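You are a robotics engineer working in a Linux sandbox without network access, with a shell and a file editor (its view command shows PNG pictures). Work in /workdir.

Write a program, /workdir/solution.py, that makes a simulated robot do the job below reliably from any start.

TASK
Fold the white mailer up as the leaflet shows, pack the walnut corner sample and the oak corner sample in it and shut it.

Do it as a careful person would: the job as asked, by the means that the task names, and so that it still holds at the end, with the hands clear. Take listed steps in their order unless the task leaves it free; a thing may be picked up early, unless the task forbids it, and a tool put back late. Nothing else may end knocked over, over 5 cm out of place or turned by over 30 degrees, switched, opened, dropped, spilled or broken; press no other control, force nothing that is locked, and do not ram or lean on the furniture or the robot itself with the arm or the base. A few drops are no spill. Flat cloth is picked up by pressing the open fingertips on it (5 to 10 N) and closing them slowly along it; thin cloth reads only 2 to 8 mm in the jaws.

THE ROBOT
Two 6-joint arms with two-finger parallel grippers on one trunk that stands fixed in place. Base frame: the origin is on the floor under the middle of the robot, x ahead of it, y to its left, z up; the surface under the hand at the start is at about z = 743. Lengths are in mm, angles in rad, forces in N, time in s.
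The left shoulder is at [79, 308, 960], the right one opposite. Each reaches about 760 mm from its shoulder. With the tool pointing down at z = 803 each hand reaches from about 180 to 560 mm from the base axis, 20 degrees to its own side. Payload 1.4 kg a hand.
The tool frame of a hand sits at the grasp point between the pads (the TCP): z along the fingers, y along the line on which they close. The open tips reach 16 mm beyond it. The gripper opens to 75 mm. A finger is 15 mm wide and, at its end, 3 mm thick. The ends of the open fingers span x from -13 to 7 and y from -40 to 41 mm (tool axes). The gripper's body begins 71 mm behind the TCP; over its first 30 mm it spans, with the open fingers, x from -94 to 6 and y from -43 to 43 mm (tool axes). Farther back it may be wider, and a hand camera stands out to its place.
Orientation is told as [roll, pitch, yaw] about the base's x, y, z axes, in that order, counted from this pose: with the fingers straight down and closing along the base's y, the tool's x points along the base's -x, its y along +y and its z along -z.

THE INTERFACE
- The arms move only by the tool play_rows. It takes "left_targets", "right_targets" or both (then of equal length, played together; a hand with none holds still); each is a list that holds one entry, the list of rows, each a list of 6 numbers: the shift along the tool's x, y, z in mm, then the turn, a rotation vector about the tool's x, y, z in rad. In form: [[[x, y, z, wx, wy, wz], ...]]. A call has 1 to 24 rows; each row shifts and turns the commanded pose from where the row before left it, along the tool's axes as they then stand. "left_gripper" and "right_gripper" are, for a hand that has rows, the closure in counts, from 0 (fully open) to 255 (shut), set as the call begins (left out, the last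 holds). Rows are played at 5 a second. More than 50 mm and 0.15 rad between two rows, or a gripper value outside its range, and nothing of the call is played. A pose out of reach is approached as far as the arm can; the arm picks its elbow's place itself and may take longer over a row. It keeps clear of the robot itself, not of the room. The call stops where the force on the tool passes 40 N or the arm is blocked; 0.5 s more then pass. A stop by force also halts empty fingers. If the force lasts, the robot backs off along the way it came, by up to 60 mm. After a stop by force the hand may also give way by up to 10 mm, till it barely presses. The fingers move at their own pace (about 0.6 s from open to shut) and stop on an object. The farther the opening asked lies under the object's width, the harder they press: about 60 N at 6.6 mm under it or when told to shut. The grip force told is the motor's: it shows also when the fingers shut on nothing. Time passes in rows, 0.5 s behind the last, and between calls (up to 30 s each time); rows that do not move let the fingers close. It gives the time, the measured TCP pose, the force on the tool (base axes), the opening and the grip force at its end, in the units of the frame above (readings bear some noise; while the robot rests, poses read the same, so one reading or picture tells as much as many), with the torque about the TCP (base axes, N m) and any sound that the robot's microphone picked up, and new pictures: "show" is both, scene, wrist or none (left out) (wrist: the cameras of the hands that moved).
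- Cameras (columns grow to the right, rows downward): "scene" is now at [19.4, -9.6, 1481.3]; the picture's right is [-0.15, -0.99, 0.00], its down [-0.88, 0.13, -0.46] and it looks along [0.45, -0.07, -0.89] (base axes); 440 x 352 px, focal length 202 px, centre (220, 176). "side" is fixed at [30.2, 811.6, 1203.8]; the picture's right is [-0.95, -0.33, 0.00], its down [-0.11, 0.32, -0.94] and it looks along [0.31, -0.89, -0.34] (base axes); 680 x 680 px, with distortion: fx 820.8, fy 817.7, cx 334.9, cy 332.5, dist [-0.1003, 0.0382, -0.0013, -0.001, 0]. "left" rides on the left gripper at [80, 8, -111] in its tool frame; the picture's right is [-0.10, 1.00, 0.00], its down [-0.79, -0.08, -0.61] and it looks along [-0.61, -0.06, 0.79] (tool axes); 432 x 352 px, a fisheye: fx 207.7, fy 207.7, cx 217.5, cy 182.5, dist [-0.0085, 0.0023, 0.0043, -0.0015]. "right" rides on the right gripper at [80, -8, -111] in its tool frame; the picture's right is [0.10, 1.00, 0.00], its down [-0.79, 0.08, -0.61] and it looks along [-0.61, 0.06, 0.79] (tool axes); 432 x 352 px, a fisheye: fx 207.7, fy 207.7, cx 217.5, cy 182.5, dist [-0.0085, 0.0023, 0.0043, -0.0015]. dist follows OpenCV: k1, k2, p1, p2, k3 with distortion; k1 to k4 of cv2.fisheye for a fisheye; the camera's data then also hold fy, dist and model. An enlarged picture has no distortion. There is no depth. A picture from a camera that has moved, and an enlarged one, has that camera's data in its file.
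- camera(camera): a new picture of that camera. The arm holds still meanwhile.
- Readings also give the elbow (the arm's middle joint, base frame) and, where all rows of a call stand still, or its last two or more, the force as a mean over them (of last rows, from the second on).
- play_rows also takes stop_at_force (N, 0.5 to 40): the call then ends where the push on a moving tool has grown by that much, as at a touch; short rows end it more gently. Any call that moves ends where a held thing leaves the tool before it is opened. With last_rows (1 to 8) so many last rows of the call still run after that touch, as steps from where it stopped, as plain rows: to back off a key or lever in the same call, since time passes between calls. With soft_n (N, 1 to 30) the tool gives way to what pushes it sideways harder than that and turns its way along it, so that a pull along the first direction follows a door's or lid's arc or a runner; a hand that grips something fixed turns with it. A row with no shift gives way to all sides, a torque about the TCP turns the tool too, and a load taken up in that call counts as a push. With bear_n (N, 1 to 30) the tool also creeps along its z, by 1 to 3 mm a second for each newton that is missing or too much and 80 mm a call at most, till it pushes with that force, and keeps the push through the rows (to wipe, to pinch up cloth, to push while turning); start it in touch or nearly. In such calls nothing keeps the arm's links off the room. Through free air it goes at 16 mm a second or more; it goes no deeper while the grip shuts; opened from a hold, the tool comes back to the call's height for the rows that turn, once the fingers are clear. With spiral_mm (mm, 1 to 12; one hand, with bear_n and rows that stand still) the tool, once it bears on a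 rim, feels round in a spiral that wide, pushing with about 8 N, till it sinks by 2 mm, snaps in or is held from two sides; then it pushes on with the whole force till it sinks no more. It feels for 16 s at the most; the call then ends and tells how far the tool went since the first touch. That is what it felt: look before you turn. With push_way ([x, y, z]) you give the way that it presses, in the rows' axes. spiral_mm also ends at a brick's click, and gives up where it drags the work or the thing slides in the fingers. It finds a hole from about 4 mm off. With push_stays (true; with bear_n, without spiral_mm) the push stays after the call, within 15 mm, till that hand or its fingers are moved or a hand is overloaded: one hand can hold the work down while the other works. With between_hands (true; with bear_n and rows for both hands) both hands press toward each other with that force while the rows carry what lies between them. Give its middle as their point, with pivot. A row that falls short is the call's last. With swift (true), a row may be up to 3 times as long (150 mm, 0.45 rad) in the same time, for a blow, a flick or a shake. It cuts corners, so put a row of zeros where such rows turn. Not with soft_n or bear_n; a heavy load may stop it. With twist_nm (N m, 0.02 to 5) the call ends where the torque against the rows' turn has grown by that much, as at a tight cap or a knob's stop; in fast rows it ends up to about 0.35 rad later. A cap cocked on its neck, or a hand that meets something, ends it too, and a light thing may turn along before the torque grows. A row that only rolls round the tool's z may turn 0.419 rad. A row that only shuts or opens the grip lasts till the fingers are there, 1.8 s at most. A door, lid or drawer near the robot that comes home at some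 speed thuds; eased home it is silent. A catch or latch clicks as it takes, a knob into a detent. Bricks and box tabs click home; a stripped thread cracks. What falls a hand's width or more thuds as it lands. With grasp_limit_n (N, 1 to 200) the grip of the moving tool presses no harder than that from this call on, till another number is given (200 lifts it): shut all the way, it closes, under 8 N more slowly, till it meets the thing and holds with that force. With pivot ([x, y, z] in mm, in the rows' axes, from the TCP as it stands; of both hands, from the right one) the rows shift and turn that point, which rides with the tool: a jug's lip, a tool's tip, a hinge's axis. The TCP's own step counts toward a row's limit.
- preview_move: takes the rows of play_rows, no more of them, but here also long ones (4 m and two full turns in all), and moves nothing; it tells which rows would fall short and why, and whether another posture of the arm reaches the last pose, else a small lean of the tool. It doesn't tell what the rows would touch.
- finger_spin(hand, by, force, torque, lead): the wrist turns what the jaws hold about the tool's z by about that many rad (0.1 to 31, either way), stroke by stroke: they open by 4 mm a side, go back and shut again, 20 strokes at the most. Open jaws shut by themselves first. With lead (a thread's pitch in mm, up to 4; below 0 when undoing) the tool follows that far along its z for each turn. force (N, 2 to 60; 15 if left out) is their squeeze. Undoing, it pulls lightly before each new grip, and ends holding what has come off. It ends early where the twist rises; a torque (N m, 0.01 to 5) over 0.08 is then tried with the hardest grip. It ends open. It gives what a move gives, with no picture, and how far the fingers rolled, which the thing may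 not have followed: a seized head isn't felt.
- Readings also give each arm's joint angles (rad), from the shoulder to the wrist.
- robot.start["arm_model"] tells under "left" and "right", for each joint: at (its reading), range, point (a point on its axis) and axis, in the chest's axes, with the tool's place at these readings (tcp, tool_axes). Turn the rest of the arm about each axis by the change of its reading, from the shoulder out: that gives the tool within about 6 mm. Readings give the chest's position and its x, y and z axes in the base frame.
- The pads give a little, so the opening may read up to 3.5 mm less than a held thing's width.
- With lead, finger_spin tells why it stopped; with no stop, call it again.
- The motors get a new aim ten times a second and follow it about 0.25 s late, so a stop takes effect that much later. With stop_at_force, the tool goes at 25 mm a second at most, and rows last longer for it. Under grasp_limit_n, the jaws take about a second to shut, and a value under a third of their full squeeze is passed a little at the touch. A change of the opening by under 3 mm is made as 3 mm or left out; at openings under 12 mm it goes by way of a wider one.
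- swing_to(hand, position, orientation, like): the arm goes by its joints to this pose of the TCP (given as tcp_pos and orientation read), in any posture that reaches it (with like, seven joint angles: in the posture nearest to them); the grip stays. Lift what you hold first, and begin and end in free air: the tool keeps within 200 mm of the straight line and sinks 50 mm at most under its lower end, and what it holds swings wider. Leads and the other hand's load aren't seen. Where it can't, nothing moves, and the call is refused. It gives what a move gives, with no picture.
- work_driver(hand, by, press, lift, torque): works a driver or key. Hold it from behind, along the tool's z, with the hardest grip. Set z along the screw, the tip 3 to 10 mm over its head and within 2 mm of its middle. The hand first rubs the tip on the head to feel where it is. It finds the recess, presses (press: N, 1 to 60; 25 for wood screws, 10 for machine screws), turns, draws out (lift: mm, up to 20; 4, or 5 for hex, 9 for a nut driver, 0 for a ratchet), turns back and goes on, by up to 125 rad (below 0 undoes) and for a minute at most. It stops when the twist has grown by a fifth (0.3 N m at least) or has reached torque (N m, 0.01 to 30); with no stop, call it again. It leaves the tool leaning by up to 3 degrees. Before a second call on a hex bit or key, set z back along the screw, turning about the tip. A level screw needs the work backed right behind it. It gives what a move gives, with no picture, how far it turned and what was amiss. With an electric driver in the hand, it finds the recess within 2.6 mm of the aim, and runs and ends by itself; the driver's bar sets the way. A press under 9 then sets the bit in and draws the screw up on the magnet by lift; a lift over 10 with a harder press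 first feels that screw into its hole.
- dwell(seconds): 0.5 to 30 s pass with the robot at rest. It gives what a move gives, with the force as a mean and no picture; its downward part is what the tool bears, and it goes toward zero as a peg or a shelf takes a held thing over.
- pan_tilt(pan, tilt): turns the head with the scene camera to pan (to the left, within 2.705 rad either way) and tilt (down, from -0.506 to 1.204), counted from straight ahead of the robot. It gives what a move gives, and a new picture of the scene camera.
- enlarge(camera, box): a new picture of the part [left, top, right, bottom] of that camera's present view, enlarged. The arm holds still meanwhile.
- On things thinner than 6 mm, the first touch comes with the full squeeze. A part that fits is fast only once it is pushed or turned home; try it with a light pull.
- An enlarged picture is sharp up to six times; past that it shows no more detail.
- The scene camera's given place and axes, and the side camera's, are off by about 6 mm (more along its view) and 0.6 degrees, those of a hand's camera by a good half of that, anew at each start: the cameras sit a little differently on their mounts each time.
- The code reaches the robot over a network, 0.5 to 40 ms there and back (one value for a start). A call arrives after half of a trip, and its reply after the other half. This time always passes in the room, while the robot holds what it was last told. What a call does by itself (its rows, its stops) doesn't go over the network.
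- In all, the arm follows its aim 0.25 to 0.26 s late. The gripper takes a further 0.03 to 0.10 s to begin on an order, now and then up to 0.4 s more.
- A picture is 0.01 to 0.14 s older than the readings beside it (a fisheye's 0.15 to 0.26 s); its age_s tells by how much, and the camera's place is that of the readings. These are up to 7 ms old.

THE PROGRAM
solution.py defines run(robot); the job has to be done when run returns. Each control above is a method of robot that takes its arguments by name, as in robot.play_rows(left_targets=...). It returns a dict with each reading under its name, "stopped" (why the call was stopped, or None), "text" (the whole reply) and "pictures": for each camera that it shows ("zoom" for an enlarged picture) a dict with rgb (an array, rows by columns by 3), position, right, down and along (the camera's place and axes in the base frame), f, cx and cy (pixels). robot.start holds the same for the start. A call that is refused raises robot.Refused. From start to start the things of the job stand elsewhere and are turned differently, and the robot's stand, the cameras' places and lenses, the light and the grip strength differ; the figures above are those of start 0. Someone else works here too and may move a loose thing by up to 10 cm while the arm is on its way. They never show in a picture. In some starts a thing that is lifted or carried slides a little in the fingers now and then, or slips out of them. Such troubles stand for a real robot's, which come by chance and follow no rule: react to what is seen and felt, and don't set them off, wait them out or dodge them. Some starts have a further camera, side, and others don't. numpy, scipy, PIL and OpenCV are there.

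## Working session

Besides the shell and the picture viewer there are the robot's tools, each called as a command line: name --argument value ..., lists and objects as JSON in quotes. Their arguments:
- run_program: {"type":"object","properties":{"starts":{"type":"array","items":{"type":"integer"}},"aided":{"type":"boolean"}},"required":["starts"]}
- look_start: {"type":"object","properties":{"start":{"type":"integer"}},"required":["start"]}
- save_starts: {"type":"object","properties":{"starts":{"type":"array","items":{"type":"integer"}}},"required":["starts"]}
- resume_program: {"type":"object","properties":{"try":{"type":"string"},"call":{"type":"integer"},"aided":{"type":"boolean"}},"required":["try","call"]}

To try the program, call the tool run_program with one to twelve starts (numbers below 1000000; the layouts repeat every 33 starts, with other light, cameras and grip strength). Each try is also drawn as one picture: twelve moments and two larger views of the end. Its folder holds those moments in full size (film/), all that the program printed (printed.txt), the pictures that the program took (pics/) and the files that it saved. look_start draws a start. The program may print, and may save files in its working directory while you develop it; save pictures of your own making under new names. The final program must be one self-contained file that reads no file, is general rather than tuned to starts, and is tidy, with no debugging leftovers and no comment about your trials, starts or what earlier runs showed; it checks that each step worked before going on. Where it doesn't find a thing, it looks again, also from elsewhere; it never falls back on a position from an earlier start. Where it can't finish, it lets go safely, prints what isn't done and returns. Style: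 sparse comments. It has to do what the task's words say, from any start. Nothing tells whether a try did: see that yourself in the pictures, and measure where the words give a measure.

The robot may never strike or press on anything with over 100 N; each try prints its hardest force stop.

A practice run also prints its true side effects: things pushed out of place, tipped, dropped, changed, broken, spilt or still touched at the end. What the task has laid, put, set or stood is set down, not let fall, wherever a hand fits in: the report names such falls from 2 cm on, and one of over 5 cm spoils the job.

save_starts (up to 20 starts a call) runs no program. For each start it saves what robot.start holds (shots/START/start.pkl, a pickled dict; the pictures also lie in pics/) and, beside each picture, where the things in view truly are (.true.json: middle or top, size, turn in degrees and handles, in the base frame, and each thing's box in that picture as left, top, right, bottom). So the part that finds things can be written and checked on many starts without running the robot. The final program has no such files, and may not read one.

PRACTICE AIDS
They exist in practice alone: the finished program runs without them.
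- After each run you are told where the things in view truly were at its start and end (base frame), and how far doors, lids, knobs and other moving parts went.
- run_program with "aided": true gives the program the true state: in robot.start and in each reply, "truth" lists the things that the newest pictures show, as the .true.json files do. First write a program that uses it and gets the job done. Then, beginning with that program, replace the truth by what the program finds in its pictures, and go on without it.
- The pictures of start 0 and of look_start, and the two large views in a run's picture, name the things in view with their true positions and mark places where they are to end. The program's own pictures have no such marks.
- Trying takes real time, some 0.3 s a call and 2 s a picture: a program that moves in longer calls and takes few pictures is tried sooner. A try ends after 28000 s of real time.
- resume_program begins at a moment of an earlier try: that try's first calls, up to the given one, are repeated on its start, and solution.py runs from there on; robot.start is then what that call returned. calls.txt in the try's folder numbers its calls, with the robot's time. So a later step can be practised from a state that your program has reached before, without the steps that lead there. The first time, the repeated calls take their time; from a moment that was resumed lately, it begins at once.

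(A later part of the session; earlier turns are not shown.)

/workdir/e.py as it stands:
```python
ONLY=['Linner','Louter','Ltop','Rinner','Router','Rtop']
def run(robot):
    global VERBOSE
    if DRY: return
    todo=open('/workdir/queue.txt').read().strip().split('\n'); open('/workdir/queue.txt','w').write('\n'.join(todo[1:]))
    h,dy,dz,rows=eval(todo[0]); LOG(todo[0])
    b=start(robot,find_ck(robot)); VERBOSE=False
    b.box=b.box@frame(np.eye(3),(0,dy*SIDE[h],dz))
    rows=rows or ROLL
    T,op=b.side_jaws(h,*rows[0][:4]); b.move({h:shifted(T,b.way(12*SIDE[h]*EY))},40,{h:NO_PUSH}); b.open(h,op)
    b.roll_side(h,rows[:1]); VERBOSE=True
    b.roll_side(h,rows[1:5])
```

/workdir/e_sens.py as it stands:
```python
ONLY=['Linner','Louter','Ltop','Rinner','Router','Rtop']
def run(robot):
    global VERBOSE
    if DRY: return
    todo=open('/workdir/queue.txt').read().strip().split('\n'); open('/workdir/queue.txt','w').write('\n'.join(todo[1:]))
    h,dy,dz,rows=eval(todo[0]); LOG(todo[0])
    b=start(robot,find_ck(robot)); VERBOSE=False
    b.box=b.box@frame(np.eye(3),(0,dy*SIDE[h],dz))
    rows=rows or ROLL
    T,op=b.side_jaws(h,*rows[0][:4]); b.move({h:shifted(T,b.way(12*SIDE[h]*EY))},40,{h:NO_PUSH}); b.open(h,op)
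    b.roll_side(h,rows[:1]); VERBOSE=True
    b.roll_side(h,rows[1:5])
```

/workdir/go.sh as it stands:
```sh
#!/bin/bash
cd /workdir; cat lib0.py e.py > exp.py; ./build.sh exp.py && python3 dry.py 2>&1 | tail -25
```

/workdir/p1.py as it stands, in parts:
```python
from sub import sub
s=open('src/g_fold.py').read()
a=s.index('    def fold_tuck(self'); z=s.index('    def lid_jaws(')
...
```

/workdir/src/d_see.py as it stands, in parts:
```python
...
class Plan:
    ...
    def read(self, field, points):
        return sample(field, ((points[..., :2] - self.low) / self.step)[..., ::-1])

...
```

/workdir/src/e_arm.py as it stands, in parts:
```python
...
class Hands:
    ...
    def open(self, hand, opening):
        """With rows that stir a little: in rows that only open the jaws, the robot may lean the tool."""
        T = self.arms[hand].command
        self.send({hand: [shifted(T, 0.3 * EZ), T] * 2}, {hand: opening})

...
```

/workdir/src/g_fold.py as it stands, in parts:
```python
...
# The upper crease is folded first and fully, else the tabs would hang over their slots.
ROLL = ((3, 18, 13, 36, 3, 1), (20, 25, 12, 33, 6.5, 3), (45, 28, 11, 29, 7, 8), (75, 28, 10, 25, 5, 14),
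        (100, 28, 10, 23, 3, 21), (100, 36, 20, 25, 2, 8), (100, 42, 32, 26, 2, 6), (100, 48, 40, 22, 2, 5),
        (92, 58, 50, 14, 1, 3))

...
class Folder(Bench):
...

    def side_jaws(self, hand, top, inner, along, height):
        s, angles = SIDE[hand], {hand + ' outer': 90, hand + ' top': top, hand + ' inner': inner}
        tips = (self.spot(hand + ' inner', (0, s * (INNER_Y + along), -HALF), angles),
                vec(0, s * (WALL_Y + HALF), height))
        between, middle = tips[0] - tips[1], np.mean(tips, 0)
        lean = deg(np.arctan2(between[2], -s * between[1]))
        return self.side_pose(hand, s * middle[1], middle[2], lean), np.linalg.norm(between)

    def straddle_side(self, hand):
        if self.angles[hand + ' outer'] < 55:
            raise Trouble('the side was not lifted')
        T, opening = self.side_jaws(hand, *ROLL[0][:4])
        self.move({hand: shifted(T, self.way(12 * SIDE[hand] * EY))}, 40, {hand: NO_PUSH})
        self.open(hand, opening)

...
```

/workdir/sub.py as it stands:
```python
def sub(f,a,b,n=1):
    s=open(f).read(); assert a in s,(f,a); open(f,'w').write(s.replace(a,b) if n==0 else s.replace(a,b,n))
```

resume_program --try "168_start474" --call 433 --aided true

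```text
start 474: the program ran to its end; ended at 727 s after 11 calls; force stops 0; side effects: sample mailer left side is still touched; sample mailer left roll is still touched; sample mailer left inner is still touched; sample mailer right front ear is still touched; sample mailer right back ear is still touched; picture: runs/177_start474/film.png
truly, at the start (base frame, mm): white mailer middle [361.0, -45.0, 745.0], turned -99.0 degrees; walnut corner sample middle [703.0, 227.0, 754.0], turned 133.0 degrees; white mailer inside top [365.0, -45.0, 747.0], turned -99.0 degrees; oak corner sample middle [362.0, -364.0, 754.0], turned -70.0 degrees; white mailer right wall top middle [333.0, -217.0, 745.0], turned to -0.0 degrees (shut 90.0, open 0.0); white mailer right outer wall middle [339.0, -183.0, 745.0], turned to 0.0 degrees (shut 90.0, open 0.0); white mailer right inner wall middle [328.0, -251.0, 745.0], turned to -0.0 degrees (shut 90.0, open 0.0); white mailer right front ear middle [244.0, -162.0, 745.0], turned to -0.0 degrees (shut 90.0, open 0.0); white mailer right back ear middle [435.0, -193.0, 745.0], turned to 0.0 degrees (shut 90.0, open 0.0); packing work board middle [459.0, -162.0, 739.0], turned -99.0 degrees; white mailer front wall middle [265.0, -29.0, 745.0], turned to 0.0 degrees (shut 90.0, open 0.0); white mailer back wall middle [458.0, -60.0, 745.0], turned to 0.0 degrees (shut 90.0, open 0.0); white mailer right lid wing middle [535.0, -195.0, 745.0], turned to 0.0 degrees (shut 90.0, open 0.0); white mailer lid middle [553.0, -76.0, 745.0], turned to -0.0 degrees (shut 90.0, open 0.0); white mailer left inner wall middle [395.0, 162.0, 745.0], turned to -0.0 degrees (shut 90.0, open 0.0); white mailer left outer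 wall middle [384.0, 94.0, 745.0], turned to 0.0 degrees (shut 90.0, open 0.0)
truly, at the end (base frame, mm): white mailer middle [366.0, -4.0, 745.0], turned -90.0 degrees; walnut corner sample middle [703.0, 227.0, 754.0], turned 133.0 degrees; white mailer inside top [370.0, -4.0, 747.0], turned -90.0 degrees; oak corner sample middle [386.0, -456.0, 754.0], turned -91.0 degrees; white mailer left outer wall middle [366.0, 104.0, 777.0], turned to 89.7 degrees (shut 90.0, open 0.0); white mailer left wall top middle [366.0, 101.0, 808.0], turned to 98.1 degrees (shut 90.0, open 0.0); white mailer left inner wall middle [366.0, 70.0, 793.0], turned to 19.7 degrees (shut 90.0, open 0.0); white mailer right back ear middle [407.0, -92.0, 775.0], turned to 125.4 degrees (shut 90.0, open 0.0); white mailer right front ear middle [326.0, -96.0, 775.0], turned to 117.4 degrees (shut 90.0, open 0.0); white mailer back wall middle [432.0, -4.0, 777.0], turned to 91.2 degrees (shut 90.0, open 0.0); white mailer front wall middle [300.0, -4.0, 777.0], turned to 91.0 degrees (shut 90.0, open 0.0); white mailer lid middle [431.0, -4.0, 873.0], turned to -1.4 degrees (shut 90.0, open 0.0); white mailer right outer wall middle [366.0, -144.0, 746.0], turned to 0.6 degrees (shut 90.0, open 0.0); white mailer right lid wing middle [431.0, -125.0, 875.0], turned to 0.0 degrees (shut 90.0, open 0.0); white mailer left lid wing middle [432.0, 116.0, 875.0], turned to -2.3 degrees (shut 90.0, open 0.0); packing work board middle [459.0, -162.0, 739.0], turned -99.0 degrees
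truly, parts that move: white mailer right wall top turns from 90 (shut) to 0 (open) degrees: -0 at the start, -0 to -0 on the way, -0 at the end; white mailer right outer wall turns from 90 (shut) to 0 (open) degrees: 0 at the start, 0 to 0.8 on the way, 0.6 at the end; white mailer right inner wall turns from 90 (shut) to 0 (open) degrees: -0 at the start, -0 to -0 on the way, -0 at the end; white mailer right front ear turns from 90 (shut) to 0 (open) degrees: -0 at the start, -0 to 117.4 on the way, 117.4 at the end; white mailer right back ear turns from 90 (shut) to 0 (open) degrees: 0 at the start, 0 to 125.4 on the way, 125.4 at the end; white mailer front wall turns from 90 (shut) to 0 (open) degrees: 0 at the start, 0 to 91.2 on the way, 91 at the end; white mailer back wall turns from 90 (shut) to 0 (open) degrees: 0 at the start, 0 to 91.8 on the way, 91.2 at the end; white mailer right lid wing turns from 90 (shut) to 0 (open) degrees: 0 at the start, 0 to 0 on the way, 0 at the end
```

```bash
cd /workdir && for n in 174 175 176 177; do cut -c1-160 runs/${n}_start474/log.txt | grep -v FROM; done
```

```text
[0] L,0,3,0
[438] [20, 25] [-20.4 103.1  57.1] to [-18.  104.1  56. ] op 47.4 (366,-2,0) t0 Linner=26 Louter=90 Ltop=10 Router=1
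[440] [45, 28] [-19.3 100.6  52. ] to [-18.  101.5  50.8] op 47.7 (366,-2,0) t0 Linner=36 Louter=90 Ltop=20 Router=1
[442] [75, 28] [-19.7 100.7  34.5] to [-18.  100.7  44.6] op 44.4 (366,-2,0) t0 Linner=28 Louter=90 Ltop=88 Router=1
[444] [100, 28] [-22.  102.1  32.4] to [-18.  101.3  40. ] op 39.6 (366,-2,0) t0 Linner=23 Louter=89 Ltop=98 Router=1
[0] L,0,-4,0
[438] [20, 25] [-19.  103.6  60.2] to [-18.  104.1  56. ] op 47.4 (366,-2,0) t0 Linner=29 Louter=90 Ltop=13 Router=1
[440] [45, 28] [-18.3 100.7  53.8] to [-18.  101.5  50.8] op 47.7 (366,-2,0) t0 Linner=33 Louter=90 Ltop=35 Router=1
[442] [75, 28] [-18.3 100.3  40.3] to [-18.  100.7  44.6] op 44.8 (366,-2,0) t0 Linner=22 Louter=90 Ltop=94 Router=1
[444] [100, 28] [-20.8 101.5  38.9] to [-18.  101.3  40. ] op 40.3 (366,-2,0) t0 Linner=21 Louter=89 Ltop=98 Router=1
[0] L,0,-7,0
[438] [20, 25] [-18.2 104.2  61.2] to [-18.  104.1  56. ] op 47.4 (366,-2,0) t0 Linner=29 Louter=90 Ltop=14 Router=1
[440] [45, 28] [-17.8 100.8  54.1] to [-18.  101.5  50.8] op 47.7 (366,-2,0) t0 Linner=32 Louter=90 Ltop=46 Router=1
[442] [75, 28] [-18.2 100.1  42.7] to [-18.  100.7  44.6] op 44.8 (366,-2,0) t0 Linner=21 Louter=90 Ltop=97 Router=1
[444] [100, 28] [-20.2 101.2  41.6] to [-18.  101.3  40. ] op 41.4 (366,-2,0) t0 Linner=20 Louter=90 Ltop=98 Router=1
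[0] L,0,-10,0
[438] [20, 25] [-19.4 104.4  62.2] to [-18.  104.1  56. ] op 47.4 (366,-4,0) t0 Linner=26 Louter=90 Ltop=13 Router=1
[440] [45, 28] [-19.1 100.3  55.6] to [-18.  101.5  50.8] op 47.7 (366,-4,0) t0 Linner=29 Louter=90 Ltop=52 Router=1
[442] [75, 28] [-19.5  98.5  46.1] to [-18.  100.7  44.6] op 44.8 (366,-4,0) t0 Linner=20 Louter=90 Ltop=98 Router=1
[444] [100, 28] [-20.7  99.4  44.9] to [-18.  101.3  40. ] op 41.1 (366,-4,0) t0 Linner=20 Louter=90 Ltop=98 Router=1
```

```bash
cd /workdir && grep "tabs did not click\|slid off the side" runs/*/log.txt | grep -v "^runs/0[0-6]" | cut -c1-190 | awk '{print $1,$3,$4,$5,$6,$7,$8,$9,$10}' | tail -30; echo; grep -h "^\[[0-9]*\] \[45, 28\]" runs/*/log.txt -H | sed 's/to \[.*op/op/; s/back=[0-9]* //; s/front=[0-9]* //; s/[LR][bf]e=[0-9]* //g' | cut -c6-170 | tail -40
```

```text
runs/117_start11/log.txt:[532] the tabs did not click ['lock_left:2099', 'seat_side:1519'] 
runs/122_start18/log.txt:[506] the tabs did not click ['lock_left:2157', 'seat_side:1538'] 
runs/134_start19/log.txt:[529] the tabs did not click ['lock_left:2182', 'seat_side:1550'] 
runs/134_start27/log.txt:[502] the tabs did not click ['lock_left:2182', 'seat_side:1550'] 
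runs/138_start15/log.txt:[431] the fingers slid off the side ['lock_left:2196', 'roll_side:1525']
runs/138_start15/log.txt:[509] the fingers slid off the side ['lock_left:2197', 'seat_side:1556',
runs/138_start15/log.txt:[586] the fingers slid off the side ['lock_left:2197', 'seat_side:1556',
runs/143_start15/log.txt:[547] UP the fingers slid off the side 
runs/148_start114/log.txt:[465] the fingers slid off the side ['lock_right:2263', 'roll_side:1550']
runs/169_start474/log.txt:[757] the tabs did not click ['lock_left:2335', 'seat_side:1621'] 

107_start3/log.txt:[528] [45, 28] 91.6 90.2 90.4 25.1 37.4 [5. 7. 3.] [-16.9 103.1  52.2] lean 70 46.9 (435,-15,-2) t0 ba
108_start2/log.txt:[432] [45, 28] [-18.6  99.3  51.8] op=25 lid=-1 Router=1
108_start2/log.txt:[525] [45, 28] [ -18.  -100.9   50. ] op=34
108_start6/log.txt:[421] [45, 28] [-17.3 100.   52.5] op=26 Router=1
108_start6/log.txt:[522] [45, 28] [ -20.5 -101.2   50.5] op=26
108_start7/log.txt:[470] [45, 28] [-16.7 100.6  53.8] op=24 lid=-1 Router=1
108_start7/log.txt:[563] [45, 28] [ -18.4 -102.3   49.1] op=44
108_start8/log.txt:[444] [45, 28] [-18.5  97.7  53.1] op=27 lid=-1 Router=1
108_start8/log.txt:[548] [45, 28] [ -16.3 -101.1   50.6] op=35
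109_start10/log.txt:[432] [45, 28] [-16.4  99.3  52. ] op=25 lid=-1 Router=1
109_start10/log.txt:[525] [45, 28] [ -17.6 -101.2   51.4] op=34
109_start11/log.txt:[488] [45, 28] [-16.5 100.9  53.6] op=24 Router=1
109_start11/log.txt:[579] [45, 28] [ -16.3 -101.    49.8] op=35
109_start4/log.txt:[439] [45, 28] [-17.2 101.8  52.7] op=23 Router=1
109_start4/log.txt:[533] [45, 28] [ -17.6 -101.6   49.6] op=40
135_start27/log.txt:[425] [45, 28] [-18.4 105.8  46.1] op=10 Router=1
136_start19/log.txt:[452] [45, 28] [-28.5 104.5  32.2] op=2 lid=-1 Router=1
137_start19/log.txt:[456] [45, 28] [-23.1 103.2  48.3] op=44 Router=1
142_start15/log.txt:[496] [45, 28] [-19.1  98.9  45.6] op=18
168_start474/log.txt:[441] [45, 28] [-19.6 100.6  52.7] op=28 Router=1
169_start474/log.txt:[599] [45, 28] [-19.7 101.   42.7] op=25
170_start474/log.txt:[597] [45, 28] [-17.5 103.2  44.6] op=26
174_start474/log.txt:[440] [45, 28] [-19.3 100.6  52. ] op=20 Router=1
175_start474/log.txt:[440] [45, 28] [-18.3 100.7  53.8] op=35 Router=1
176_start474/log.txt:[440] [45, 28] [-17.8 100.8  54.1] op=46 Router=1
177_start474/log.txt:[440] [45, 28] [-19.1 100.3  55.6] op=52 Router=1
```

```bash
cd /workdir && python3 - <<'EOF'
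import glob,re
for f in sorted(glob.glob('runs/1[3-6]*/log.txt')):
    t=open(f).read().split('STAGE ')
    out=[]
    for s in t:
        if s.startswith('lock the'):
            l=re.findall(r'\[(\d+)\] look',s)
            k=3 if 'left side' in s[:20] else 1
            if len(l)>k: out.append((s[9],l,'T' if 'TROUBLE' in s else ''))
    if out: print(f[5:-8],*[f"{a}:{','.join(b[-3:])}{c}" for a,b,c in out])
EOF
```

```text
134_start0 l:415,420,448 r:487,490,520
134_start1 l:421,426,456 r:489,492,522
134_start19 l:536,537,538T l:589,594,624 r:662,665,695
134_start2 l:399,404,433 r:466,469,498
134_start21 l:400,405,422T l:457,462,491 r:528,531,559T r:572,575,605
134_start23 l:508,513,541 r:595,598,629
134_start27 l:509,510,511T l:559,564,593
134_start3 l:407,412,442 r:477,480,510
138_start10 l:418,424,453 r:490,493,527
138_start15 l:415,421,438T l:476,482,516T l:553,559,593T
138_start27 l:412,418,452 r:512,515,550
138_start4 l:400,406,440 r:477,480,515
138_start5 l:398,404,439 r:479,482,517
138_start6 l:386,392,426 r:465,468,502
138_start7 l:441,447,476 r:518,521,552
138_start8 l:451,457,491 r:528,531,565
145_start15 l:417,423,457
146_start45 l:406,412,441 r:481,484,514
146_start46 l:429,435,464 r:504,507,558
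146_start50 l:458,464,495 r:532,535,569
146_start53 l:326,332,361 r:401,404,439
146_start55 l:431,437,466 r:502,505,541
146_start57 l:410,416,451 r:489,492,527
146_start59 l:433,439,474 r:517,520,555
146_start61 l:431,437,466 r:509,512,541
146_start62 l:407,413,447 r:484,487,516
146_start63 l:398,404,437 r:475,478,512
146_start64 l:387,393,427 r:465,468,498
146_start65 l:436,442,472 r:508,511,541
148_start114 l:381,387,417 r:476,477,478T r:507,510,541
148_start122 l:458,464,493 r:535,538,572
160_start331 l:382,388,422 r:459,462,493
160_start333 l:435,441,471 r:507,510,544
160_start337 l:396,402,431 r:471,474,509
160_start341 l:434,440,469 r:510,513,547
160_start349 l:463,469,499 r:565,568,604
160_start350 l:340,346,375 r:412,415,450
160_start352 l:432,438,473 r:511,514,549
160_start354 l:402,408,442 r:504,507,542
160_start355 l:436,442,472 r:507,510,540
160_start356 l:458,464,498 r:533,536,571
160_start358 l:455,461,490 r:529,532,562
160_start361 l:408,414,450 r:517,520,555
162_start396 l:421,427,462 r:505,508,542
162_start399 l:369,375,409 r:449,452,486
162_start419 l:438,444,474 r:514,517,552
162_start452 l:441,447,476 r:516,519,549
168_start474 l:423,433,477
```

```bash
cd /workdir && sed -n 1,3p src/g_fold.py && cp src/g_fold.py g_fold_167.py && python3 - <<'EOF'
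from sub import sub
f='src/g_fold.py'
sub(f,"""ROLL = ((3, 18, 13, 36, 3, 1), (20, 25, 12, 33, 6.5, 3), (45, 28, 11, 29, 7, 8), (75, 28, 10, 25, 5, 14),
        (100, 28, 10, 23, 3, 21), (100, 36, 20, 25, 2, 8), (100, 42, 32, 26, 2, 6), (100, 48, 40, 22, 2, 5),
        (92, 58, 50, 14, 1, 3))""","""ROLL = ((3, 18, 13, 36, 4, 3, 1), (20, 25, 12, 33, 4, 6.5, 3), (45, 28, 11, 29, 4, 7, 8), (75, 28, 10, 25, 3, 5, 14),
        (100, 28, 10, 23, 0, 3, 21), (100, 36, 20, 25, 0, 2, 8), (100, 42, 32, 26, 0, 2, 6),
        (100, 48, 40, 22, 0, 2, 5), (92, 58, 50, 14, 0, 1, 3))""")
sub(f,"def side_jaws(self, hand, top, inner, along, height):","def side_jaws(self, hand, top, inner, along, height, sink):")
sub(f,"s * middle[1], middle[2], lean), np","s * middle[1], middle[2] - sink, lean), np")
sub(f,"*ROLL[0][:4]","*ROLL[0][:5]")
sub('e_sens.py',"rows[0][:4]","rows[0][:5]")
EOF
grep -n "side_jaws\|ROLL" src/*.py; cp e_sens.py e.py; ./go.sh | tail -1; printf 'L,0,-5,0\nL,0,-5,0\nR,0,-5,0\nR,0,-5,0\n' > queue.txt
```

```text
# Rolling a side: angles of its two creases, the fingers' places on the inner and outer wall, push inward and down.
# The upper crease is folded first and fully, else the tabs would hang over their slots.
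ROLL = ((3, 18, 13, 36, 3, 1), (20, 25, 12, 33, 6.5, 3), (45, 28, 11, 29, 7, 8), (75, 28, 10, 25, 5, 14),
src/g_fold.py:3:ROLL = ((3, 18, 13, 36, 4, 3, 1), (20, 25, 12, 33, 4, 6.5, 3), (45, 28, 11, 29, 4, 7, 8), (75, 28, 10, 25, 3, 5, 14),
src/g_fold.py:275:    def side_jaws(self, hand, top, inner, along, height, sink):
src/g_fold.py:286:        T, opening = self.side_jaws(hand, *ROLL[0][:5])
src/g_fold.py:290:    def roll_side(self, hand, rows=ROLL):
src/g_fold.py:293:            T, opening = self.side_jaws(hand, *shape)
src/g_fold.py:297:            if rows is ROLL and self.miss(hand) > 23:
src/g_fold.py:333:            self.roll_side(hand, ROLL[:4:-1] + ROLL[4:])
dry ok
```

resume_program --try "160_start331" --call 388 --aided true

```text
start 331: the program ran to its end; ended at 712 s after 11 calls; force stops 0; side effects: post board is still touched; sample mailer left side is still touched; sample mailer right front ear is still touched; sample mailer right back ear is still touched; picture: runs/178_start331/film.png
truly, at the start (base frame, mm): white mailer middle [389.0, 83.0, 747.0], turned -73.0 degrees; walnut corner sample middle [482.0, 456.0, 755.0], turned 146.0 degrees; white mailer inside top [393.0, 84.0, 748.0], turned -73.0 degrees; oak corner sample middle [506.0, -196.0, 755.0], turned 76.0 degrees; white mailer right front ear middle [335.0, -74.0, 747.0], turned to -0.0 degrees (shut 90.0, open 0.0); white mailer right outer wall middle [429.0, -52.0, 747.0], turned to 0.0 degrees (shut 90.0, open 0.0); white mailer right wall top middle [439.0, -85.0, 747.0], turned to -0.0 degrees (shut 90.0, open 0.0); white mailer front wall middle [295.0, 55.0, 747.0], turned to 0.0 degrees (shut 90.0, open 0.0); shirt mount middle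 [212.0, 703.0, 744.0], turned -76.0 degrees; white mailer right inner wall middle [449.0, -118.0, 747.0], turned to -0.0 degrees (shut 90.0, open 0.0); white mailer right back ear middle [520.0, -19.0, 747.0], turned to 0.0 degrees (shut 90.0, open 0.0); packing work board middle [528.0, 20.0, 741.0], turned -73.0 degrees; white mailer back wall middle [483.0, 111.0, 747.0], turned to 0.0 degrees (shut 90.0, open 0.0); white mailer left front ear middle [258.0, 184.0, 747.0], turned to -0.0 degrees (shut 90.0, open 0.0); white mailer left outer wall middle [349.0, 217.0, 747.0], turned to 0.0 degrees (shut 90.0, open 0.0); white mailer right lid wing middle [611.0, 23.0, 747.0], turned to 0.0 degrees (shut 90.0, open 0.0)
truly, at the end (base frame, mm): white mailer middle [383.0, 84.0, 747.0], turned -83.0 degrees; walnut corner sample middle [483.0, 456.0, 755.0], turned 146.0 degrees; white mailer inside top [387.0, 85.0, 748.0], turned -83.0 degrees; oak corner sample middle [479.0, -320.0, 755.0], turned 60.0 degrees; white mailer left outer wall middle [369.0, 192.0, 779.0], turned to 89.7 degrees (shut 90.0, open 0.0); white mailer left front ear middle [334.0, 184.0, 776.0], turned to 90.0 degrees (shut 90.0, open 0.0); white mailer left wall top middle [369.0, 192.0, 814.0], turned to 0.4 degrees (shut 90.0, open 0.0); white mailer left back ear middle [407.0, 193.0, 778.0], turned to 89.6 degrees (shut 90.0, open 0.0); white mailer right front ear middle [354.0, -9.0, 776.0], turned to 122.3 degrees (shut 90.0, open 0.0); white mailer right back ear middle [436.0, 2.0, 778.0], turned to 124.2 degrees (shut 90.0, open 0.0); white mailer left inner wall middle [370.0, 185.0, 847.0], turned to 12.3 degrees (shut 90.0, open 0.0); white mailer front wall middle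 [318.0, 76.0, 778.0], turned to 92.0 degrees (shut 90.0, open 0.0); white mailer back wall middle [450.0, 93.0, 779.0], turned to 88.1 degrees (shut 90.0, open 0.0); white mailer lid middle [454.0, 93.0, 875.0], turned to -0.9 degrees (shut 90.0, open 0.0); white mailer right outer wall middle [400.0, -55.0, 747.0], turned to 0.3 degrees (shut 90.0, open 0.0); white mailer right lid wing middle [469.0, -26.0, 876.0], turned to -0.7 degrees (shut 90.0, open 0.0)
truly, parts that move: white mailer right front ear turns from 90 (shut) to 0 (open) degrees: -0 at the start, -8.3 to 122.4 on the way, 122.3 at the end; white mailer right outer wall turns from 90 (shut) to 0 (open) degrees: 0 at the start, -0.1 to 1.3 on the way, 0.3 at the end; white mailer right wall top turns from 90 (shut) to 0 (open) degrees: -0 at the start, -0.2 to 2.2 on the way, 1.2 at the end; white mailer front wall turns from 90 (shut) to 0 (open) degrees: 0 at the start, 0 to 138.9 on the way, 92 at the end; white mailer right inner wall turns from 90 (shut) to 0 (open) degrees: -0 at the start, -0 to 41.6 on the way, 15.9 at the end; white mailer right back ear turns from 90 (shut) to 0 (open) degrees: 0 at the start, -9.6 to 134.3 on the way, 124.2 at the end; white mailer back wall turns from 90 (shut) to 0 (open) degrees: 0 at the start, 0 to 88.1 on the way, 88.1 at the end; white mailer left front ear turns from 90 (shut) to 0 (open) degrees: -0 at the start, -8.3 to 113.3 on the way, 90 at the end
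```

resume_program --try "162_start396" --call 427 --aided true

```text
start 396: the program ran to its end; ended at 743 s after 11 calls; force stops 0; side effects: sample mailer left roll is still touched; sample mailer left inner is still touched; sample mailer right front ear is still touched; sample mailer right back ear is still touched; picture: runs/179_start396/film.png
truly, at the start (base frame, mm): white mailer middle [316.0, -66.0, 741.0], turned -81.0 degrees; walnut corner sample middle [552.0, 163.0, 749.0], turned -167.0 degrees; white mailer inside top [320.0, -66.0, 742.0], turned -81.0 degrees; oak corner sample middle [503.0, -417.0, 749.0], turned 8.0 degrees; white mailer right wall top middle [343.0, -239.0, 741.0], turned to -0.0 degrees (shut 90.0, open 0.0); white mailer right outer wall middle [338.0, -205.0, 741.0], turned to 0.0 degrees (shut 90.0, open 0.0); white mailer right inner wall middle [348.0, -273.0, 741.0], turned to -0.0 degrees (shut 90.0, open 0.0); white mailer right back ear middle [433.0, -185.0, 741.0], turned to 0.0 degrees (shut 90.0, open 0.0); packing work board middle [445.0, -148.0, 735.0], turned -81.0 degrees; white mailer right front ear middle [241.0, -214.0, 741.0], turned to -0.0 degrees (shut 90.0, open 0.0); white mailer right lid wing middle [529.0, -156.0, 741.0], turned to 0.0 degrees (shut 90.0, open 0.0); white mailer back wall middle [413.0, -51.0, 741.0], turned to 0.0 degrees (shut 90.0, open 0.0); shirt mount middle [265.0, 592.0, 738.0], turned -84.0 degrees; white mailer front wall middle [220.0, -81.0, 741.0], turned to 0.0 degrees (shut 90.0, open 0.0); white mailer lid middle [509.0, -37.0, 741.0], turned to -0.0 degrees (shut 90.0, open 0.0); white mailer left inner wall middle [285.0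, 140.0, 741.0], turned to -0.0 degrees (shut 90.0, open 0.0)
truly, at the end (base frame, mm): white mailer middle [369.0, -10.0, 741.0], turned -88.0 degrees; walnut corner sample middle [347.0, -471.0, 749.0], turned 149.0 degrees; white mailer inside top [373.0, -10.0, 742.0], turned -88.0 degrees; oak corner sample middle [503.0, -417.0, 749.0], turned 8.0 degrees; white mailer left wall top middle [366.0, 95.0, 805.0], turned to 70.8 degrees (shut 90.0, open 0.0); white mailer left outer wall middle [366.0, 98.0, 772.0], turned to 90.0 degrees (shut 90.0, open 0.0); white mailer left front ear middle [329.0, 94.0, 772.0], turned to 89.6 degrees (shut 90.0, open 0.0); white mailer left inner wall middle [367.0, 62.0, 798.0], turned to 33.1 degrees (shut 90.0, open 0.0); white mailer left back ear middle [402.0, 96.0, 770.0], turned to 89.6 degrees (shut 90.0, open 0.0); white mailer right back ear middle [414.0, -95.0, 770.0], turned to 129.7 degrees (shut 90.0, open 0.0); white mailer right front ear middle [332.0, -103.0, 772.0], turned to 114.8 degrees (shut 90.0, open 0.0); white mailer back wall middle [435.0, -8.0, 772.0], turned to 91.4 degrees (shut 90.0, open 0.0); white mailer front wall middle [302.0, -12.0, 772.0], turned to 88.5 degrees (shut 90.0, open 0.0); white mailer lid middle [434.0, -8.0, 869.0], turned to -1.5 degrees (shut 90.0, open 0.0); white mailer right lid wing middle [437.0, -129.0, 870.0], turned to 0.0 degrees (shut 90.0, open 0.0); white mailer right outer wall middle [373.0, -150.0, 741.0], turned to 0.6 degrees (shut 90.0, open 0.0)
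truly, parts that move: white mailer right wall top turns from 90 (shut) to 0 (open) degrees: -0 at the start, -0 to 13 on the way, 1 at the end; white mailer right outer wall turns from 90 (shut) to 0 (open) degrees: 0 at the start, -0.1 to 0.8 on the way, 0.6 at the end; white mailer right inner wall turns from 90 (shut) to 0 (open) degrees: -0 at the start, -0.2 to 34.1 on the way, 11.2 at the end; white mailer right back ear turns from 90 (shut) to 0 (open) degrees: 0 at the start, -7.5 to 135.3 on the way, 129.7 at the end; white mailer right front ear turns from 90 (shut) to 0 (open) degrees: -0 at the start, -6.9 to 116.1 on the way, 114.8 at the end; white mailer right lid wing turns from 90 (shut) to 0 (open) degrees: 0 at the start, 0 to 0 on the way, 0 at the end; white mailer back wall turns from 90 (shut) to 0 (open) degrees: 0 at the start, 0 to 91.6 on the way, 91.4 at the end; white mailer front wall turns from 90 (shut) to 0 (open) degrees: 0 at the start, 0 to 138.2 on the way, 88.5 at the end
```

resume_program --try "160_start350" --call 415 --aided true

```text
start 350: the program ran to its end; ended at 718 s after 11 calls; force stops 0; side effects: post board is still touched; sample mailer is still touched; sample mailer right side is still touched; picture: runs/180_start350/film.png
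truly, at the start (base frame, mm): white mailer middle [378.0, -17.0, 754.0], turned -86.0 degrees; walnut corner sample middle [611.0, 223.0, 762.0], turned 110.0 degrees; white mailer inside top [382.0, -17.0, 755.0], turned -86.0 degrees; oak corner sample middle [515.0, -260.0, 762.0], turned -2.0 degrees; shirt mount middle [365.0, 701.0, 751.0], turned -87.0 degrees; white mailer left inner wall middle [364.0, 192.0, 754.0], turned to -0.0 degrees (shut 90.0, open 0.0); white mailer right inner wall middle [391.0, -226.0, 754.0], turned to -0.0 degrees (shut 90.0, open 0.0); white mailer right wall top middle [389.0, -191.0, 754.0], turned to -0.0 degrees (shut 90.0, open 0.0); white mailer left wall top middle [366.0, 158.0, 754.0], turned to -0.0 degrees (shut 90.0, open 0.0); white mailer right front ear middle [290.0, -158.0, 754.0], turned to -0.0 degrees (shut 90.0, open 0.0); white mailer right outer wall middle [387.0, -157.0, 754.0], turned to 0.0 degrees (shut 90.0, open 0.0); white mailer left front ear middle [272.0, 111.0, 754.0], turned to -0.0 degrees (shut 90.0, open 0.0); white mailer left outer wall middle [368.0, 123.0, 754.0], turned to 0.0 degrees (shut 90.0, open 0.0)
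truly, at the end (base frame, mm): white mailer middle [379.0, -25.0, 754.0], turned -88.0 degrees; walnut corner sample middle [613.0, 367.0, 762.0], turned 90.0 degrees; white mailer inside top [383.0, -25.0, 755.0], turned -88.0 degrees; oak corner sample middle [467.0, -469.0, 762.0], turned 0.0 degrees; white mailer right outer wall middle [384.0, -133.0, 785.0], turned to 90.7 degrees (shut 90.0, open 0.0); white mailer right front ear middle [346.0, -126.0, 784.0], turned to 100.5 degrees (shut 90.0, open 0.0); white mailer left inner wall middle [375.0, 76.0, 785.0], turned to 86.8 degrees (shut 90.0, open 0.0); white mailer right wall top middle [384.0, -132.0, 820.0], turned to -0.2 degrees (shut 90.0, open 0.0); white mailer left outer wall middle [375.0, 83.0, 785.0], turned to 89.6 degrees (shut 90.0, open 0.0); white mailer left front ear middle [338.0, 79.0, 784.0], turned to 89.6 degrees (shut 90.0, open 0.0); white mailer left back ear middle [412.0, 82.0, 784.0], turned to 89.6 degrees (shut 90.0, open 0.0); white mailer right back ear middle [421.0, -123.0, 784.0], turned to 100.5 degrees (shut 90.0, open 0.0); white mailer left wall top middle [375.0, 80.0, 817.0], turned to 92.6 degrees (shut 90.0, open 0.0); white mailer right inner wall middle [383.0, -123.0, 853.0], turned to 16.6 degrees (shut 90.0, open 0.0); white mailer front wall middle [313.0, -28.0, 785.0], turned to 90.2 degrees (shut 90.0, open 0.0); white mailer back wall middle [446.0, -22.0, 785.0], turned to 89.1 degrees (shut 90.0, open 0.0)
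truly, parts that move: white mailer left inner wall turns from 90 (shut) to 0 (open) degrees: -0 at the start, -0.1 to 114.2 on the way, 86.8 at the end; white mailer right inner wall turns from 90 (shut) to 0 (open) degrees: -0 at the start, -0 to 40.5 on the way, 16.6 at the end; white mailer right wall top turns from 90 (shut) to 0 (open) degrees: -0 at the start, -0.2 to 9.2 on the way, -0.2 at the end; white mailer left wall top turns from 90 (shut) to 0 (open) degrees: -0 at the start, -0 to 98.9 on the way, 92.6 at the end; white mailer right front ear turns from 90 (shut) to 0 (open) degrees: -0 at the start, -6.3 to 162.4 on the way, 100.5 at the end; white mailer right outer wall turns from 90 (shut) to 0 (open) degrees: 0 at the start, -0.1 to 91 on the way, 90.7 at the end; white mailer left front ear turns from 90 (shut) to 0 (open) degrees: -0 at the start, -6.3 to 114.8 on the way, 89.6 at the end; white mailer left outer wall turns from 90 (shut) to 0 (open) degrees: 0 at the start, -0.1 to 90.5 on the way, 89.6 at the end
```

resume_program --try "162_start399" --call 452 --aided true

```text
start 399: the program ran to its end; ended at 798 s after 11 calls; force stops 0; side effects: post board is still touched; sample mailer is still touched; sample mailer right side is still touched; picture: runs/181_start399/film.png
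truly, at the start (base frame, mm): white mailer middle [444.0, -123.0, 744.0], turned -95.0 degrees; walnut corner sample middle [709.0, 222.0, 752.0], turned -22.0 degrees; white mailer inside top [448.0, -124.0, 745.0], turned -95.0 degrees; oak corner sample middle [451.0, -505.0, 752.0], turned -139.0 degrees; white mailer right front ear middle [336.0, -249.0, 744.0], turned to -0.0 degrees (shut 90.0, open 0.0); white mailer right outer wall middle [431.0, -263.0, 744.0], turned to 0.0 degrees (shut 90.0, open 0.0); white mailer front wall middle [347.0, -115.0, 744.0], turned to 0.0 degrees (shut 90.0, open 0.0); white mailer right wall top middle [428.0, -298.0, 744.0], turned to -0.0 degrees (shut 90.0, open 0.0); white mailer right inner wall middle [425.0, -332.0, 744.0], turned to -0.0 degrees (shut 90.0, open 0.0); shirt mount middle [562.0, 532.0, 741.0], turned -101.0 degrees; white mailer right back ear middle [528.0, -266.0, 744.0], turned to 0.0 degrees (shut 90.0, open 0.0); packing work board middle [550.0, -233.0, 738.0], turned -95.0 degrees; white mailer back wall middle [542.0, -132.0, 744.0], turned to 0.0 degrees (shut 90.0, open 0.0); white mailer left front ear middle [360.0, 20.0, 744.0], turned to -0.0 degrees (shut 90.0, open 0.0); white mailer left outer wall middle [457.0, 16.0, 744.0], turned to 0.0 degrees (shut 90.0, open 0.0); white mailer right lid wing middle [628.0, -261.0, 744.0], turned to 0.0 degrees (shut 90.0, open 0.0)
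truly, at the end (base frame, mm): white mailer middle [423.0, -19.0, 744.0], turned -87.0 degrees; walnut corner sample middle [773.0, 153.0, 752.0], turned -23.0 degrees; white mailer inside top [427.0, -18.0, 745.0], turned -87.0 degrees; oak corner sample middle [451.0, -505.0, 752.0], turned -139.0 degrees; white mailer right outer wall middle [428.0, -126.0, 775.0], turned to 90.7 degrees (shut 90.0, open 0.0); white mailer right front ear middle [391.0, -120.0, 774.0], turned to 99.9 degrees (shut 90.0, open 0.0); white mailer left inner wall middle [417.0, 83.0, 775.0], turned to 86.9 degrees (shut 90.0, open 0.0); white mailer left outer wall middle [417.0, 90.0, 775.0], turned to 89.6 degrees (shut 90.0, open 0.0); white mailer right wall top middle [428.0, -126.0, 810.0], turned to 0.1 degrees (shut 90.0, open 0.0); white mailer left front ear middle [380.0, 84.0, 774.0], turned to 89.6 degrees (shut 90.0, open 0.0); white mailer left back ear middle [454.0, 88.0, 774.0], turned to 89.6 degrees (shut 90.0, open 0.0); white mailer left wall top middle [417.0, 86.0, 806.0], turned to 92.4 degrees (shut 90.0, open 0.0); white mailer right back ear middle [465.0, -116.0, 774.0], turned to 100.1 degrees (shut 90.0, open 0.0); white mailer right inner wall middle [428.0, -117.0, 843.0], turned to 15.5 degrees (shut 90.0, open 0.0); white mailer front wall middle [356.0, -22.0, 775.0], turned to 89.4 degrees (shut 90.0, open 0.0); white mailer back wall middle [489.0, -15.0, 775.0], turned to 89.3 degrees (shut 90.0, open 0.0)
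truly, parts that move: white mailer right front ear turns from 90 (shut) to 0 (open) degrees: -0 at the start, -4.7 to 157.7 on the way, 99.9 at the end; white mailer right outer wall turns from 90 (shut) to 0 (open) degrees: 0 at the start, -0.1 to 90.9 on the way, 90.7 at the end; white mailer front wall turns from 90 (shut) to 0 (open) degrees: 0 at the start, 0 to 137.1 on the way, 89.4 at the end; white mailer right wall top turns from 90 (shut) to 0 (open) degrees: -0 at the start, -0 to 9.4 on the way, 0.1 at the end; white mailer right inner wall turns from 90 (shut) to 0 (open) degrees: -0 at the start, -0 to 38.4 on the way, 15.5 at the end; white mailer right back ear turns from 90 (shut) to 0 (open) degrees: 0 at the start, -8.6 to 164 on the way, 100.1 at the end; white mailer back wall turns from 90 (shut) to 0 (open) degrees: 0 at the start, 0 to 91.2 on the way, 89.3 at the end; white mailer left front ear turns from 90 (shut) to 0 (open) degrees: -0 at the start, -4.7 to 113.6 on the way, 89.6 at the end
```

```bash
cd /workdir && for n in 178 179 180 181; do cut -c1-160 runs/${n}_start*/log.txt; done
```

```text
[0] L,0,-5,0
[0] FROM /workdir/runs/160_start331 388
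[392] TEXT the right forearm leant on something, up to 5 N
[393] [20, 25] [-18.  108.8  49.3] to [-18.  104.1  52. ] op 46.3 (384,89,5) t0 Linner=12 Louter=90 Ltop=8
[394] TEXT the right forearm leant on something, up to 6 N
[395] [45, 28] [-23.1 109.7  26.9] to [-18.  101.5  46.8] op 45.8 (383,85,7) t0 Linner=12 Louter=90
[397] [75, 28] [-23.1 111.2  23.4] to [-18.  100.7  41.6] op 41.9 (383,84,7) t0 Linner=12 Louter=90
[399] [100, 28] [-22.4 112.4  19.8] to [-18.  101.2  40. ] op 36.5 (383,84,7) t0 Linner=12 Louter=90
[0] L,0,-5,0
[0] FROM /workdir/runs/162_start396 427
[432] [20, 25] [-21.4 106.3  55.4] to [-18.  104.1  52. ] op 46.2 (369,-10,2) t0 Linner=22 Louter=90 Ltop=12 Router=1
[434] [45, 28] [-21.6 104.3  53.4] to [-18.  101.5  46.8] op 46.5 (369,-10,2) t0 Linner=26 Louter=90 Ltop=33 Router=1
[436] [75, 28] [-21.7 102.4  48.7] to [-18.  100.7  41.6] op 44.5 (369,-10,2) t0 Linner=27 Louter=90 Ltop=66 Router=1
[438] [100, 28] [-23.7 102.5  47.8] to [-18.  101.2  40. ] op 38.9 (369,-10,2) t0 Linner=33 Louter=90 Ltop=71 Router=1
[0] R,0,-5,0
[0] FROM /workdir/runs/160_start350 415
[420] [20, 25] [ -24.5 -112.1   48.1] to [ -18.  -104.1   52. ] op 47.2 (379,-25,2) t0 Linner=87 Louter=90 Ltop=93 Rinner=17 Router=91 Rtop=9
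[422] [45, 28] [ -14.9 -117.8   26.5] to [ -18.  -101.5   46.8] op 46.2 (379,-25,2) t0 Linner=87 Louter=90 Ltop=93 Rinner=17 Router=91
[424] [75, 28] [ -13.8 -120.    22.7] to [ -18.  -100.7   41.6] op 42.0 (379,-25,2) t0 Linner=87 Louter=90 Ltop=93 Rinner=17 Router=91
[426] [100, 28] [ -13.4 -121.    18.2] to [ -18.  -101.2   40. ] op 36.4 (379,-25,2) t0 Linner=87 Louter=90 Ltop=93 Rinner=17 Router=91
[0] R,0,-5,0
[0] FROM /workdir/runs/162_start399 452
[457] [20, 25] [ -23.6 -114.2   47.2] to [ -18.  -104.1   52. ] op 47.1 (423,-19,3) t0 Linner=87 Louter=90 Ltop=92 Rinner=16 Router=91 Rtop=9
[459] [45, 28] [ -18.1 -120.2   26.9] to [ -18.  -101.5   46.8] op 46.5 (423,-19,3) t0 Linner=87 Louter=90 Ltop=92 Rinner=16 Router=91
[461] [75, 28] [ -17.7 -121.8   22.9] to [ -18.  -100.7   41.6] op 42.1 (423,-19,3) t0 Linner=87 Louter=90 Ltop=92 Rinner=16 Router=91
[463] [100, 28] [ -17.7 -121.8   19.2] to [ -18.  -101.2   40. ] op 36.3 (423,-19,3) t0 Linner=87 Louter=90 Ltop=92 Rinner=16 Router=91
```

```bash
cd /workdir && printf 'L,0,0,0\nL,0,8,0\nL,0,0,0\nL,0,8,0\nR,0,0,0\nR,0,8,0\n' > queue.txt; grep -h "^\[[0-9]*\] \[\(45\|75\|100\), 28\]" runs/10[89]*/log.txt | sed 's/\[ */[/g' | awk '{gsub(/[][,]/,""); printf "%s:%.0f ", $2, $6-$10} END{print ""}'
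```

```text
45:1 75:-8 100:-5 45:-1 75:-7 100:-4 45:2 75:-7 100:-2 45:-0 75:-10 100:-8 45:3 75:-7 100:-3 45:-2 75:-5 100:-1 45:2 75:-3 100:-3 45:-0 75:-8 100:-4 45:1 75:-7 100:-4 45:1 75:-8 100:-4 45:3 75:-5 100:-3 45:-1 75:-7 100:-5 45:2 75:-5 100:-3 45:-1 75:-7 100:-3 
```

resume_program --try "160_start331" --call 388 --aided true

```text
start 331: the program ran to its end; ended at 711 s after 11 calls; force stops 0; side effects: sample mailer left side is still touched; sample mailer left roll is still touched; sample mailer left inner is still touched; sample mailer right front ear is still touched; sample mailer right dust is still touched; sample mailer right back ear is still touched; picture: runs/182_start331/film.png
truly, at the start (base frame, mm): white mailer middle [389.0, 83.0, 747.0], turned -73.0 degrees; walnut corner sample middle [482.0, 456.0, 755.0], turned 146.0 degrees; white mailer inside top [393.0, 84.0, 748.0], turned -73.0 degrees; oak corner sample middle [506.0, -196.0, 755.0], turned 76.0 degrees; white mailer right front ear middle [335.0, -74.0, 747.0], turned to -0.0 degrees (shut 90.0, open 0.0); white mailer right outer wall middle [429.0, -52.0, 747.0], turned to 0.0 degrees (shut 90.0, open 0.0); white mailer right wall top middle [439.0, -85.0, 747.0], turned to -0.0 degrees (shut 90.0, open 0.0); white mailer front wall middle [295.0, 55.0, 747.0], turned to 0.0 degrees (shut 90.0, open 0.0); shirt mount middle [212.0, 703.0, 744.0], turned -76.0 degrees; white mailer right inner wall middle [449.0, -118.0, 747.0], turned to -0.0 degrees (shut 90.0, open 0.0); white mailer right back ear middle [520.0, -19.0, 747.0], turned to 0.0 degrees (shut 90.0, open 0.0); packing work board middle [528.0, 20.0, 741.0], turned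 -73.0 degrees; white mailer back wall middle [483.0, 111.0, 747.0], turned to 0.0 degrees (shut 90.0, open 0.0); white mailer left front ear middle [258.0, 184.0, 747.0], turned to -0.0 degrees (shut 90.0, open 0.0); white mailer left outer wall middle [349.0, 217.0, 747.0], turned to 0.0 degrees (shut 90.0, open 0.0); white mailer right lid wing middle [611.0, 23.0, 747.0], turned to 0.0 degrees (shut 90.0, open 0.0)
truly, at the end (base frame, mm): white mailer middle [382.0, 92.0, 747.0], turned -85.0 degrees; walnut corner sample middle [483.0, 456.0, 755.0], turned 146.0 degrees; white mailer inside top [386.0, 93.0, 748.0], turned -85.0 degrees; white mailer left outer wall middle [373.0, 200.0, 779.0], turned to 89.8 degrees (shut 90.0, open 0.0); white mailer left wall top middle [373.0, 197.0, 810.0], turned to 96.6 degrees (shut 90.0, open 0.0); white mailer left front ear middle [337.0, 194.0, 777.0], turned to 89.6 degrees (shut 90.0, open 0.0); white mailer left inner wall middle [376.0, 166.0, 795.0], turned to 21.0 degrees (shut 90.0, open 0.0); white mailer left back ear middle [412.0, 200.0, 779.0], turned to 89.6 degrees (shut 90.0, open 0.0); white mailer right front ear middle [350.0, -1.0, 777.0], turned to 119.0 degrees (shut 90.0, open 0.0); white mailer right back ear middle [433.0, 8.0, 779.0], turned to 122.8 degrees (shut 90.0, open 0.0); white mailer front wall middle [316.0, 87.0, 778.0], turned to 91.0 degrees (shut 90.0, open 0.0); white mailer back wall middle [451.0, 98.0, 779.0], turned to 85.6 degrees (shut 90.0, open 0.0); white mailer right outer wall middle [394.0, -47.0, 747.0], turned to 0.6 degrees (shut 90.0, open 0.0); white mailer lid middle [459.0, 99.0, 875.0], turned to -0.8 degrees (shut 90.0, open 0.0); white mailer right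 lid wing middle [470.0, -21.0, 876.0], turned to -0.9 degrees (shut 90.0, open 0.0); white mailer left lid wing middle [449.0, 219.0, 876.0], turned to 0.0 degrees (shut 90.0, open 0.0)
truly, parts that move: white mailer right front ear turns from 90 (shut) to 0 (open) degrees: -0 at the start, -0 to 119 on the way, 119 at the end; white mailer right outer wall turns from 90 (shut) to 0 (open) degrees: 0 at the start, 0 to 0.9 on the way, 0.6 at the end; white mailer right wall top turns from 90 (shut) to 0 (open) degrees: -0 at the start, -0 to -0 on the way, -0 at the end; white mailer front wall turns from 90 (shut) to 0 (open) degrees: 0 at the start, 0 to 91 on the way, 91 at the end; white mailer right inner wall turns from 90 (shut) to 0 (open) degrees: -0 at the start, -0 to -0 on the way, -0 at the end; white mailer right back ear turns from 90 (shut) to 0 (open) degrees: 0 at the start, 0 to 122.8 on the way, 122.8 at the end; white mailer back wall turns from 90 (shut) to 0 (open) degrees: 0 at the start, 0 to 85.6 on the way, 85.6 at the end; white mailer left front ear turns from 90 (shut) to 0 (open) degrees: -0 at the start, -0 to 90.1 on the way, 89.6 at the end
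```

resume_program --try "160_start331" --call 388 --aided true

```text
start 331: the program ran to its end; ended at 711 s after 11 calls; force stops 0; side effects: sample mailer left side is still touched; sample mailer left roll is still touched; sample mailer left inner is still touched; sample mailer right front ear is still touched; sample mailer right back ear is still touched; picture: runs/183_start331/film.png
truly, at the start (base frame, mm): white mailer middle [389.0, 83.0, 747.0], turned -73.0 degrees; walnut corner sample middle [482.0, 456.0, 755.0], turned 146.0 degrees; white mailer inside top [393.0, 84.0, 748.0], turned -73.0 degrees; oak corner sample middle [506.0, -196.0, 755.0], turned 76.0 degrees; white mailer right front ear middle [335.0, -74.0, 747.0], turned to -0.0 degrees (shut 90.0, open 0.0); white mailer right outer wall middle [429.0, -52.0, 747.0], turned to 0.0 degrees (shut 90.0, open 0.0); white mailer right wall top middle [439.0, -85.0, 747.0], turned to -0.0 degrees (shut 90.0, open 0.0); white mailer front wall middle [295.0, 55.0, 747.0], turned to 0.0 degrees (shut 90.0, open 0.0); shirt mount middle [212.0, 703.0, 744.0], turned -76.0 degrees; white mailer right inner wall middle [449.0, -118.0, 747.0], turned to -0.0 degrees (shut 90.0, open 0.0); white mailer right back ear middle [520.0, -19.0, 747.0], turned to 0.0 degrees (shut 90.0, open 0.0); packing work board middle [528.0, 20.0, 741.0], turned -73.0 degrees; white mailer back wall middle [483.0, 111.0, 747.0], turned to 0.0 degrees (shut 90.0, open 0.0); white mailer left front ear middle [258.0, 184.0, 747.0], turned to -0.0 degrees (shut 90.0, open 0.0); white mailer left outer wall middle [349.0, 217.0, 747.0], turned to 0.0 degrees (shut 90.0, open 0.0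); white mailer right lid wing middle [611.0, 23.0, 747.0], turned to 0.0 degrees (shut 90.0, open 0.0)
truly, at the end (base frame, mm): white mailer middle [379.0, 92.0, 747.0], turned -84.0 degrees; walnut corner sample middle [483.0, 456.0, 755.0], turned 146.0 degrees; white mailer inside top [383.0, 92.0, 748.0], turned -84.0 degrees; white mailer left wall top middle [367.0, 196.0, 809.0], turned to 98.3 degrees (shut 90.0, open 0.0); white mailer left outer wall middle [367.0, 199.0, 779.0], turned to 90.1 degrees (shut 90.0, open 0.0); white mailer left front ear middle [332.0, 192.0, 777.0], turned to 89.7 degrees (shut 90.0, open 0.0); white mailer left inner wall middle [371.0, 165.0, 794.0], turned to 19.6 degrees (shut 90.0, open 0.0); white mailer right front ear middle [349.0, -2.0, 777.0], turned to 120.6 degrees (shut 90.0, open 0.0); white mailer right back ear middle [432.0, 9.0, 779.0], turned to 123.3 degrees (shut 90.0, open 0.0); white mailer front wall middle [313.0, 85.0, 778.0], turned to 91.2 degrees (shut 90.0, open 0.0); white mailer back wall middle [447.0, 99.0, 779.0], turned to 85.9 degrees (shut 90.0, open 0.0); white mailer right outer wall middle [394.0, -47.0, 747.0], turned to 0.7 degrees (shut 90.0, open 0.0); white mailer lid middle [455.0, 100.0, 875.0], turned to -0.6 degrees (shut 90.0, open 0.0); white mailer right lid wing middle [468.0, -20.0, 876.0], turned to 0.0 degrees (shut 90.0, open 0.0); white mailer left lid wing middle [441.0, 220.0, 876.0], turned to 0.0 degrees (shut 90.0, open 0.0); packing work board middle [528.0, 20.0, 741.0], turned -73.0 degrees
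truly, parts that move: white mailer right front ear turns from 90 (shut) to 0 (open) degrees: -0 at the start, -0 to 120.6 on the way, 120.6 at the end; white mailer right outer wall turns from 90 (shut) to 0 (open) degrees: 0 at the start, 0 to 0.9 on the way, 0.7 at the end; white mailer right wall top turns from 90 (shut) to 0 (open) degrees: -0 at the start, -0 to -0 on the way, -0 at the end; white mailer front wall turns from 90 (shut) to 0 (open) degrees: 0 at the start, 0 to 91.2 on the way, 91.2 at the end; white mailer right inner wall turns from 90 (shut) to 0 (open) degrees: -0 at the start, -0 to -0 on the way, -0 at the end; white mailer right back ear turns from 90 (shut) to 0 (open) degrees: 0 at the start, 0 to 123.3 on the way, 123.3 at the end; white mailer back wall turns from 90 (shut) to 0 (open) degrees: 0 at the start, 0 to 85.9 on the way, 85.9 at the end; white mailer left front ear turns from 90 (shut) to 0 (open) degrees: -0 at the start, -0 to 90.1 on the way, 89.7 at the end
```

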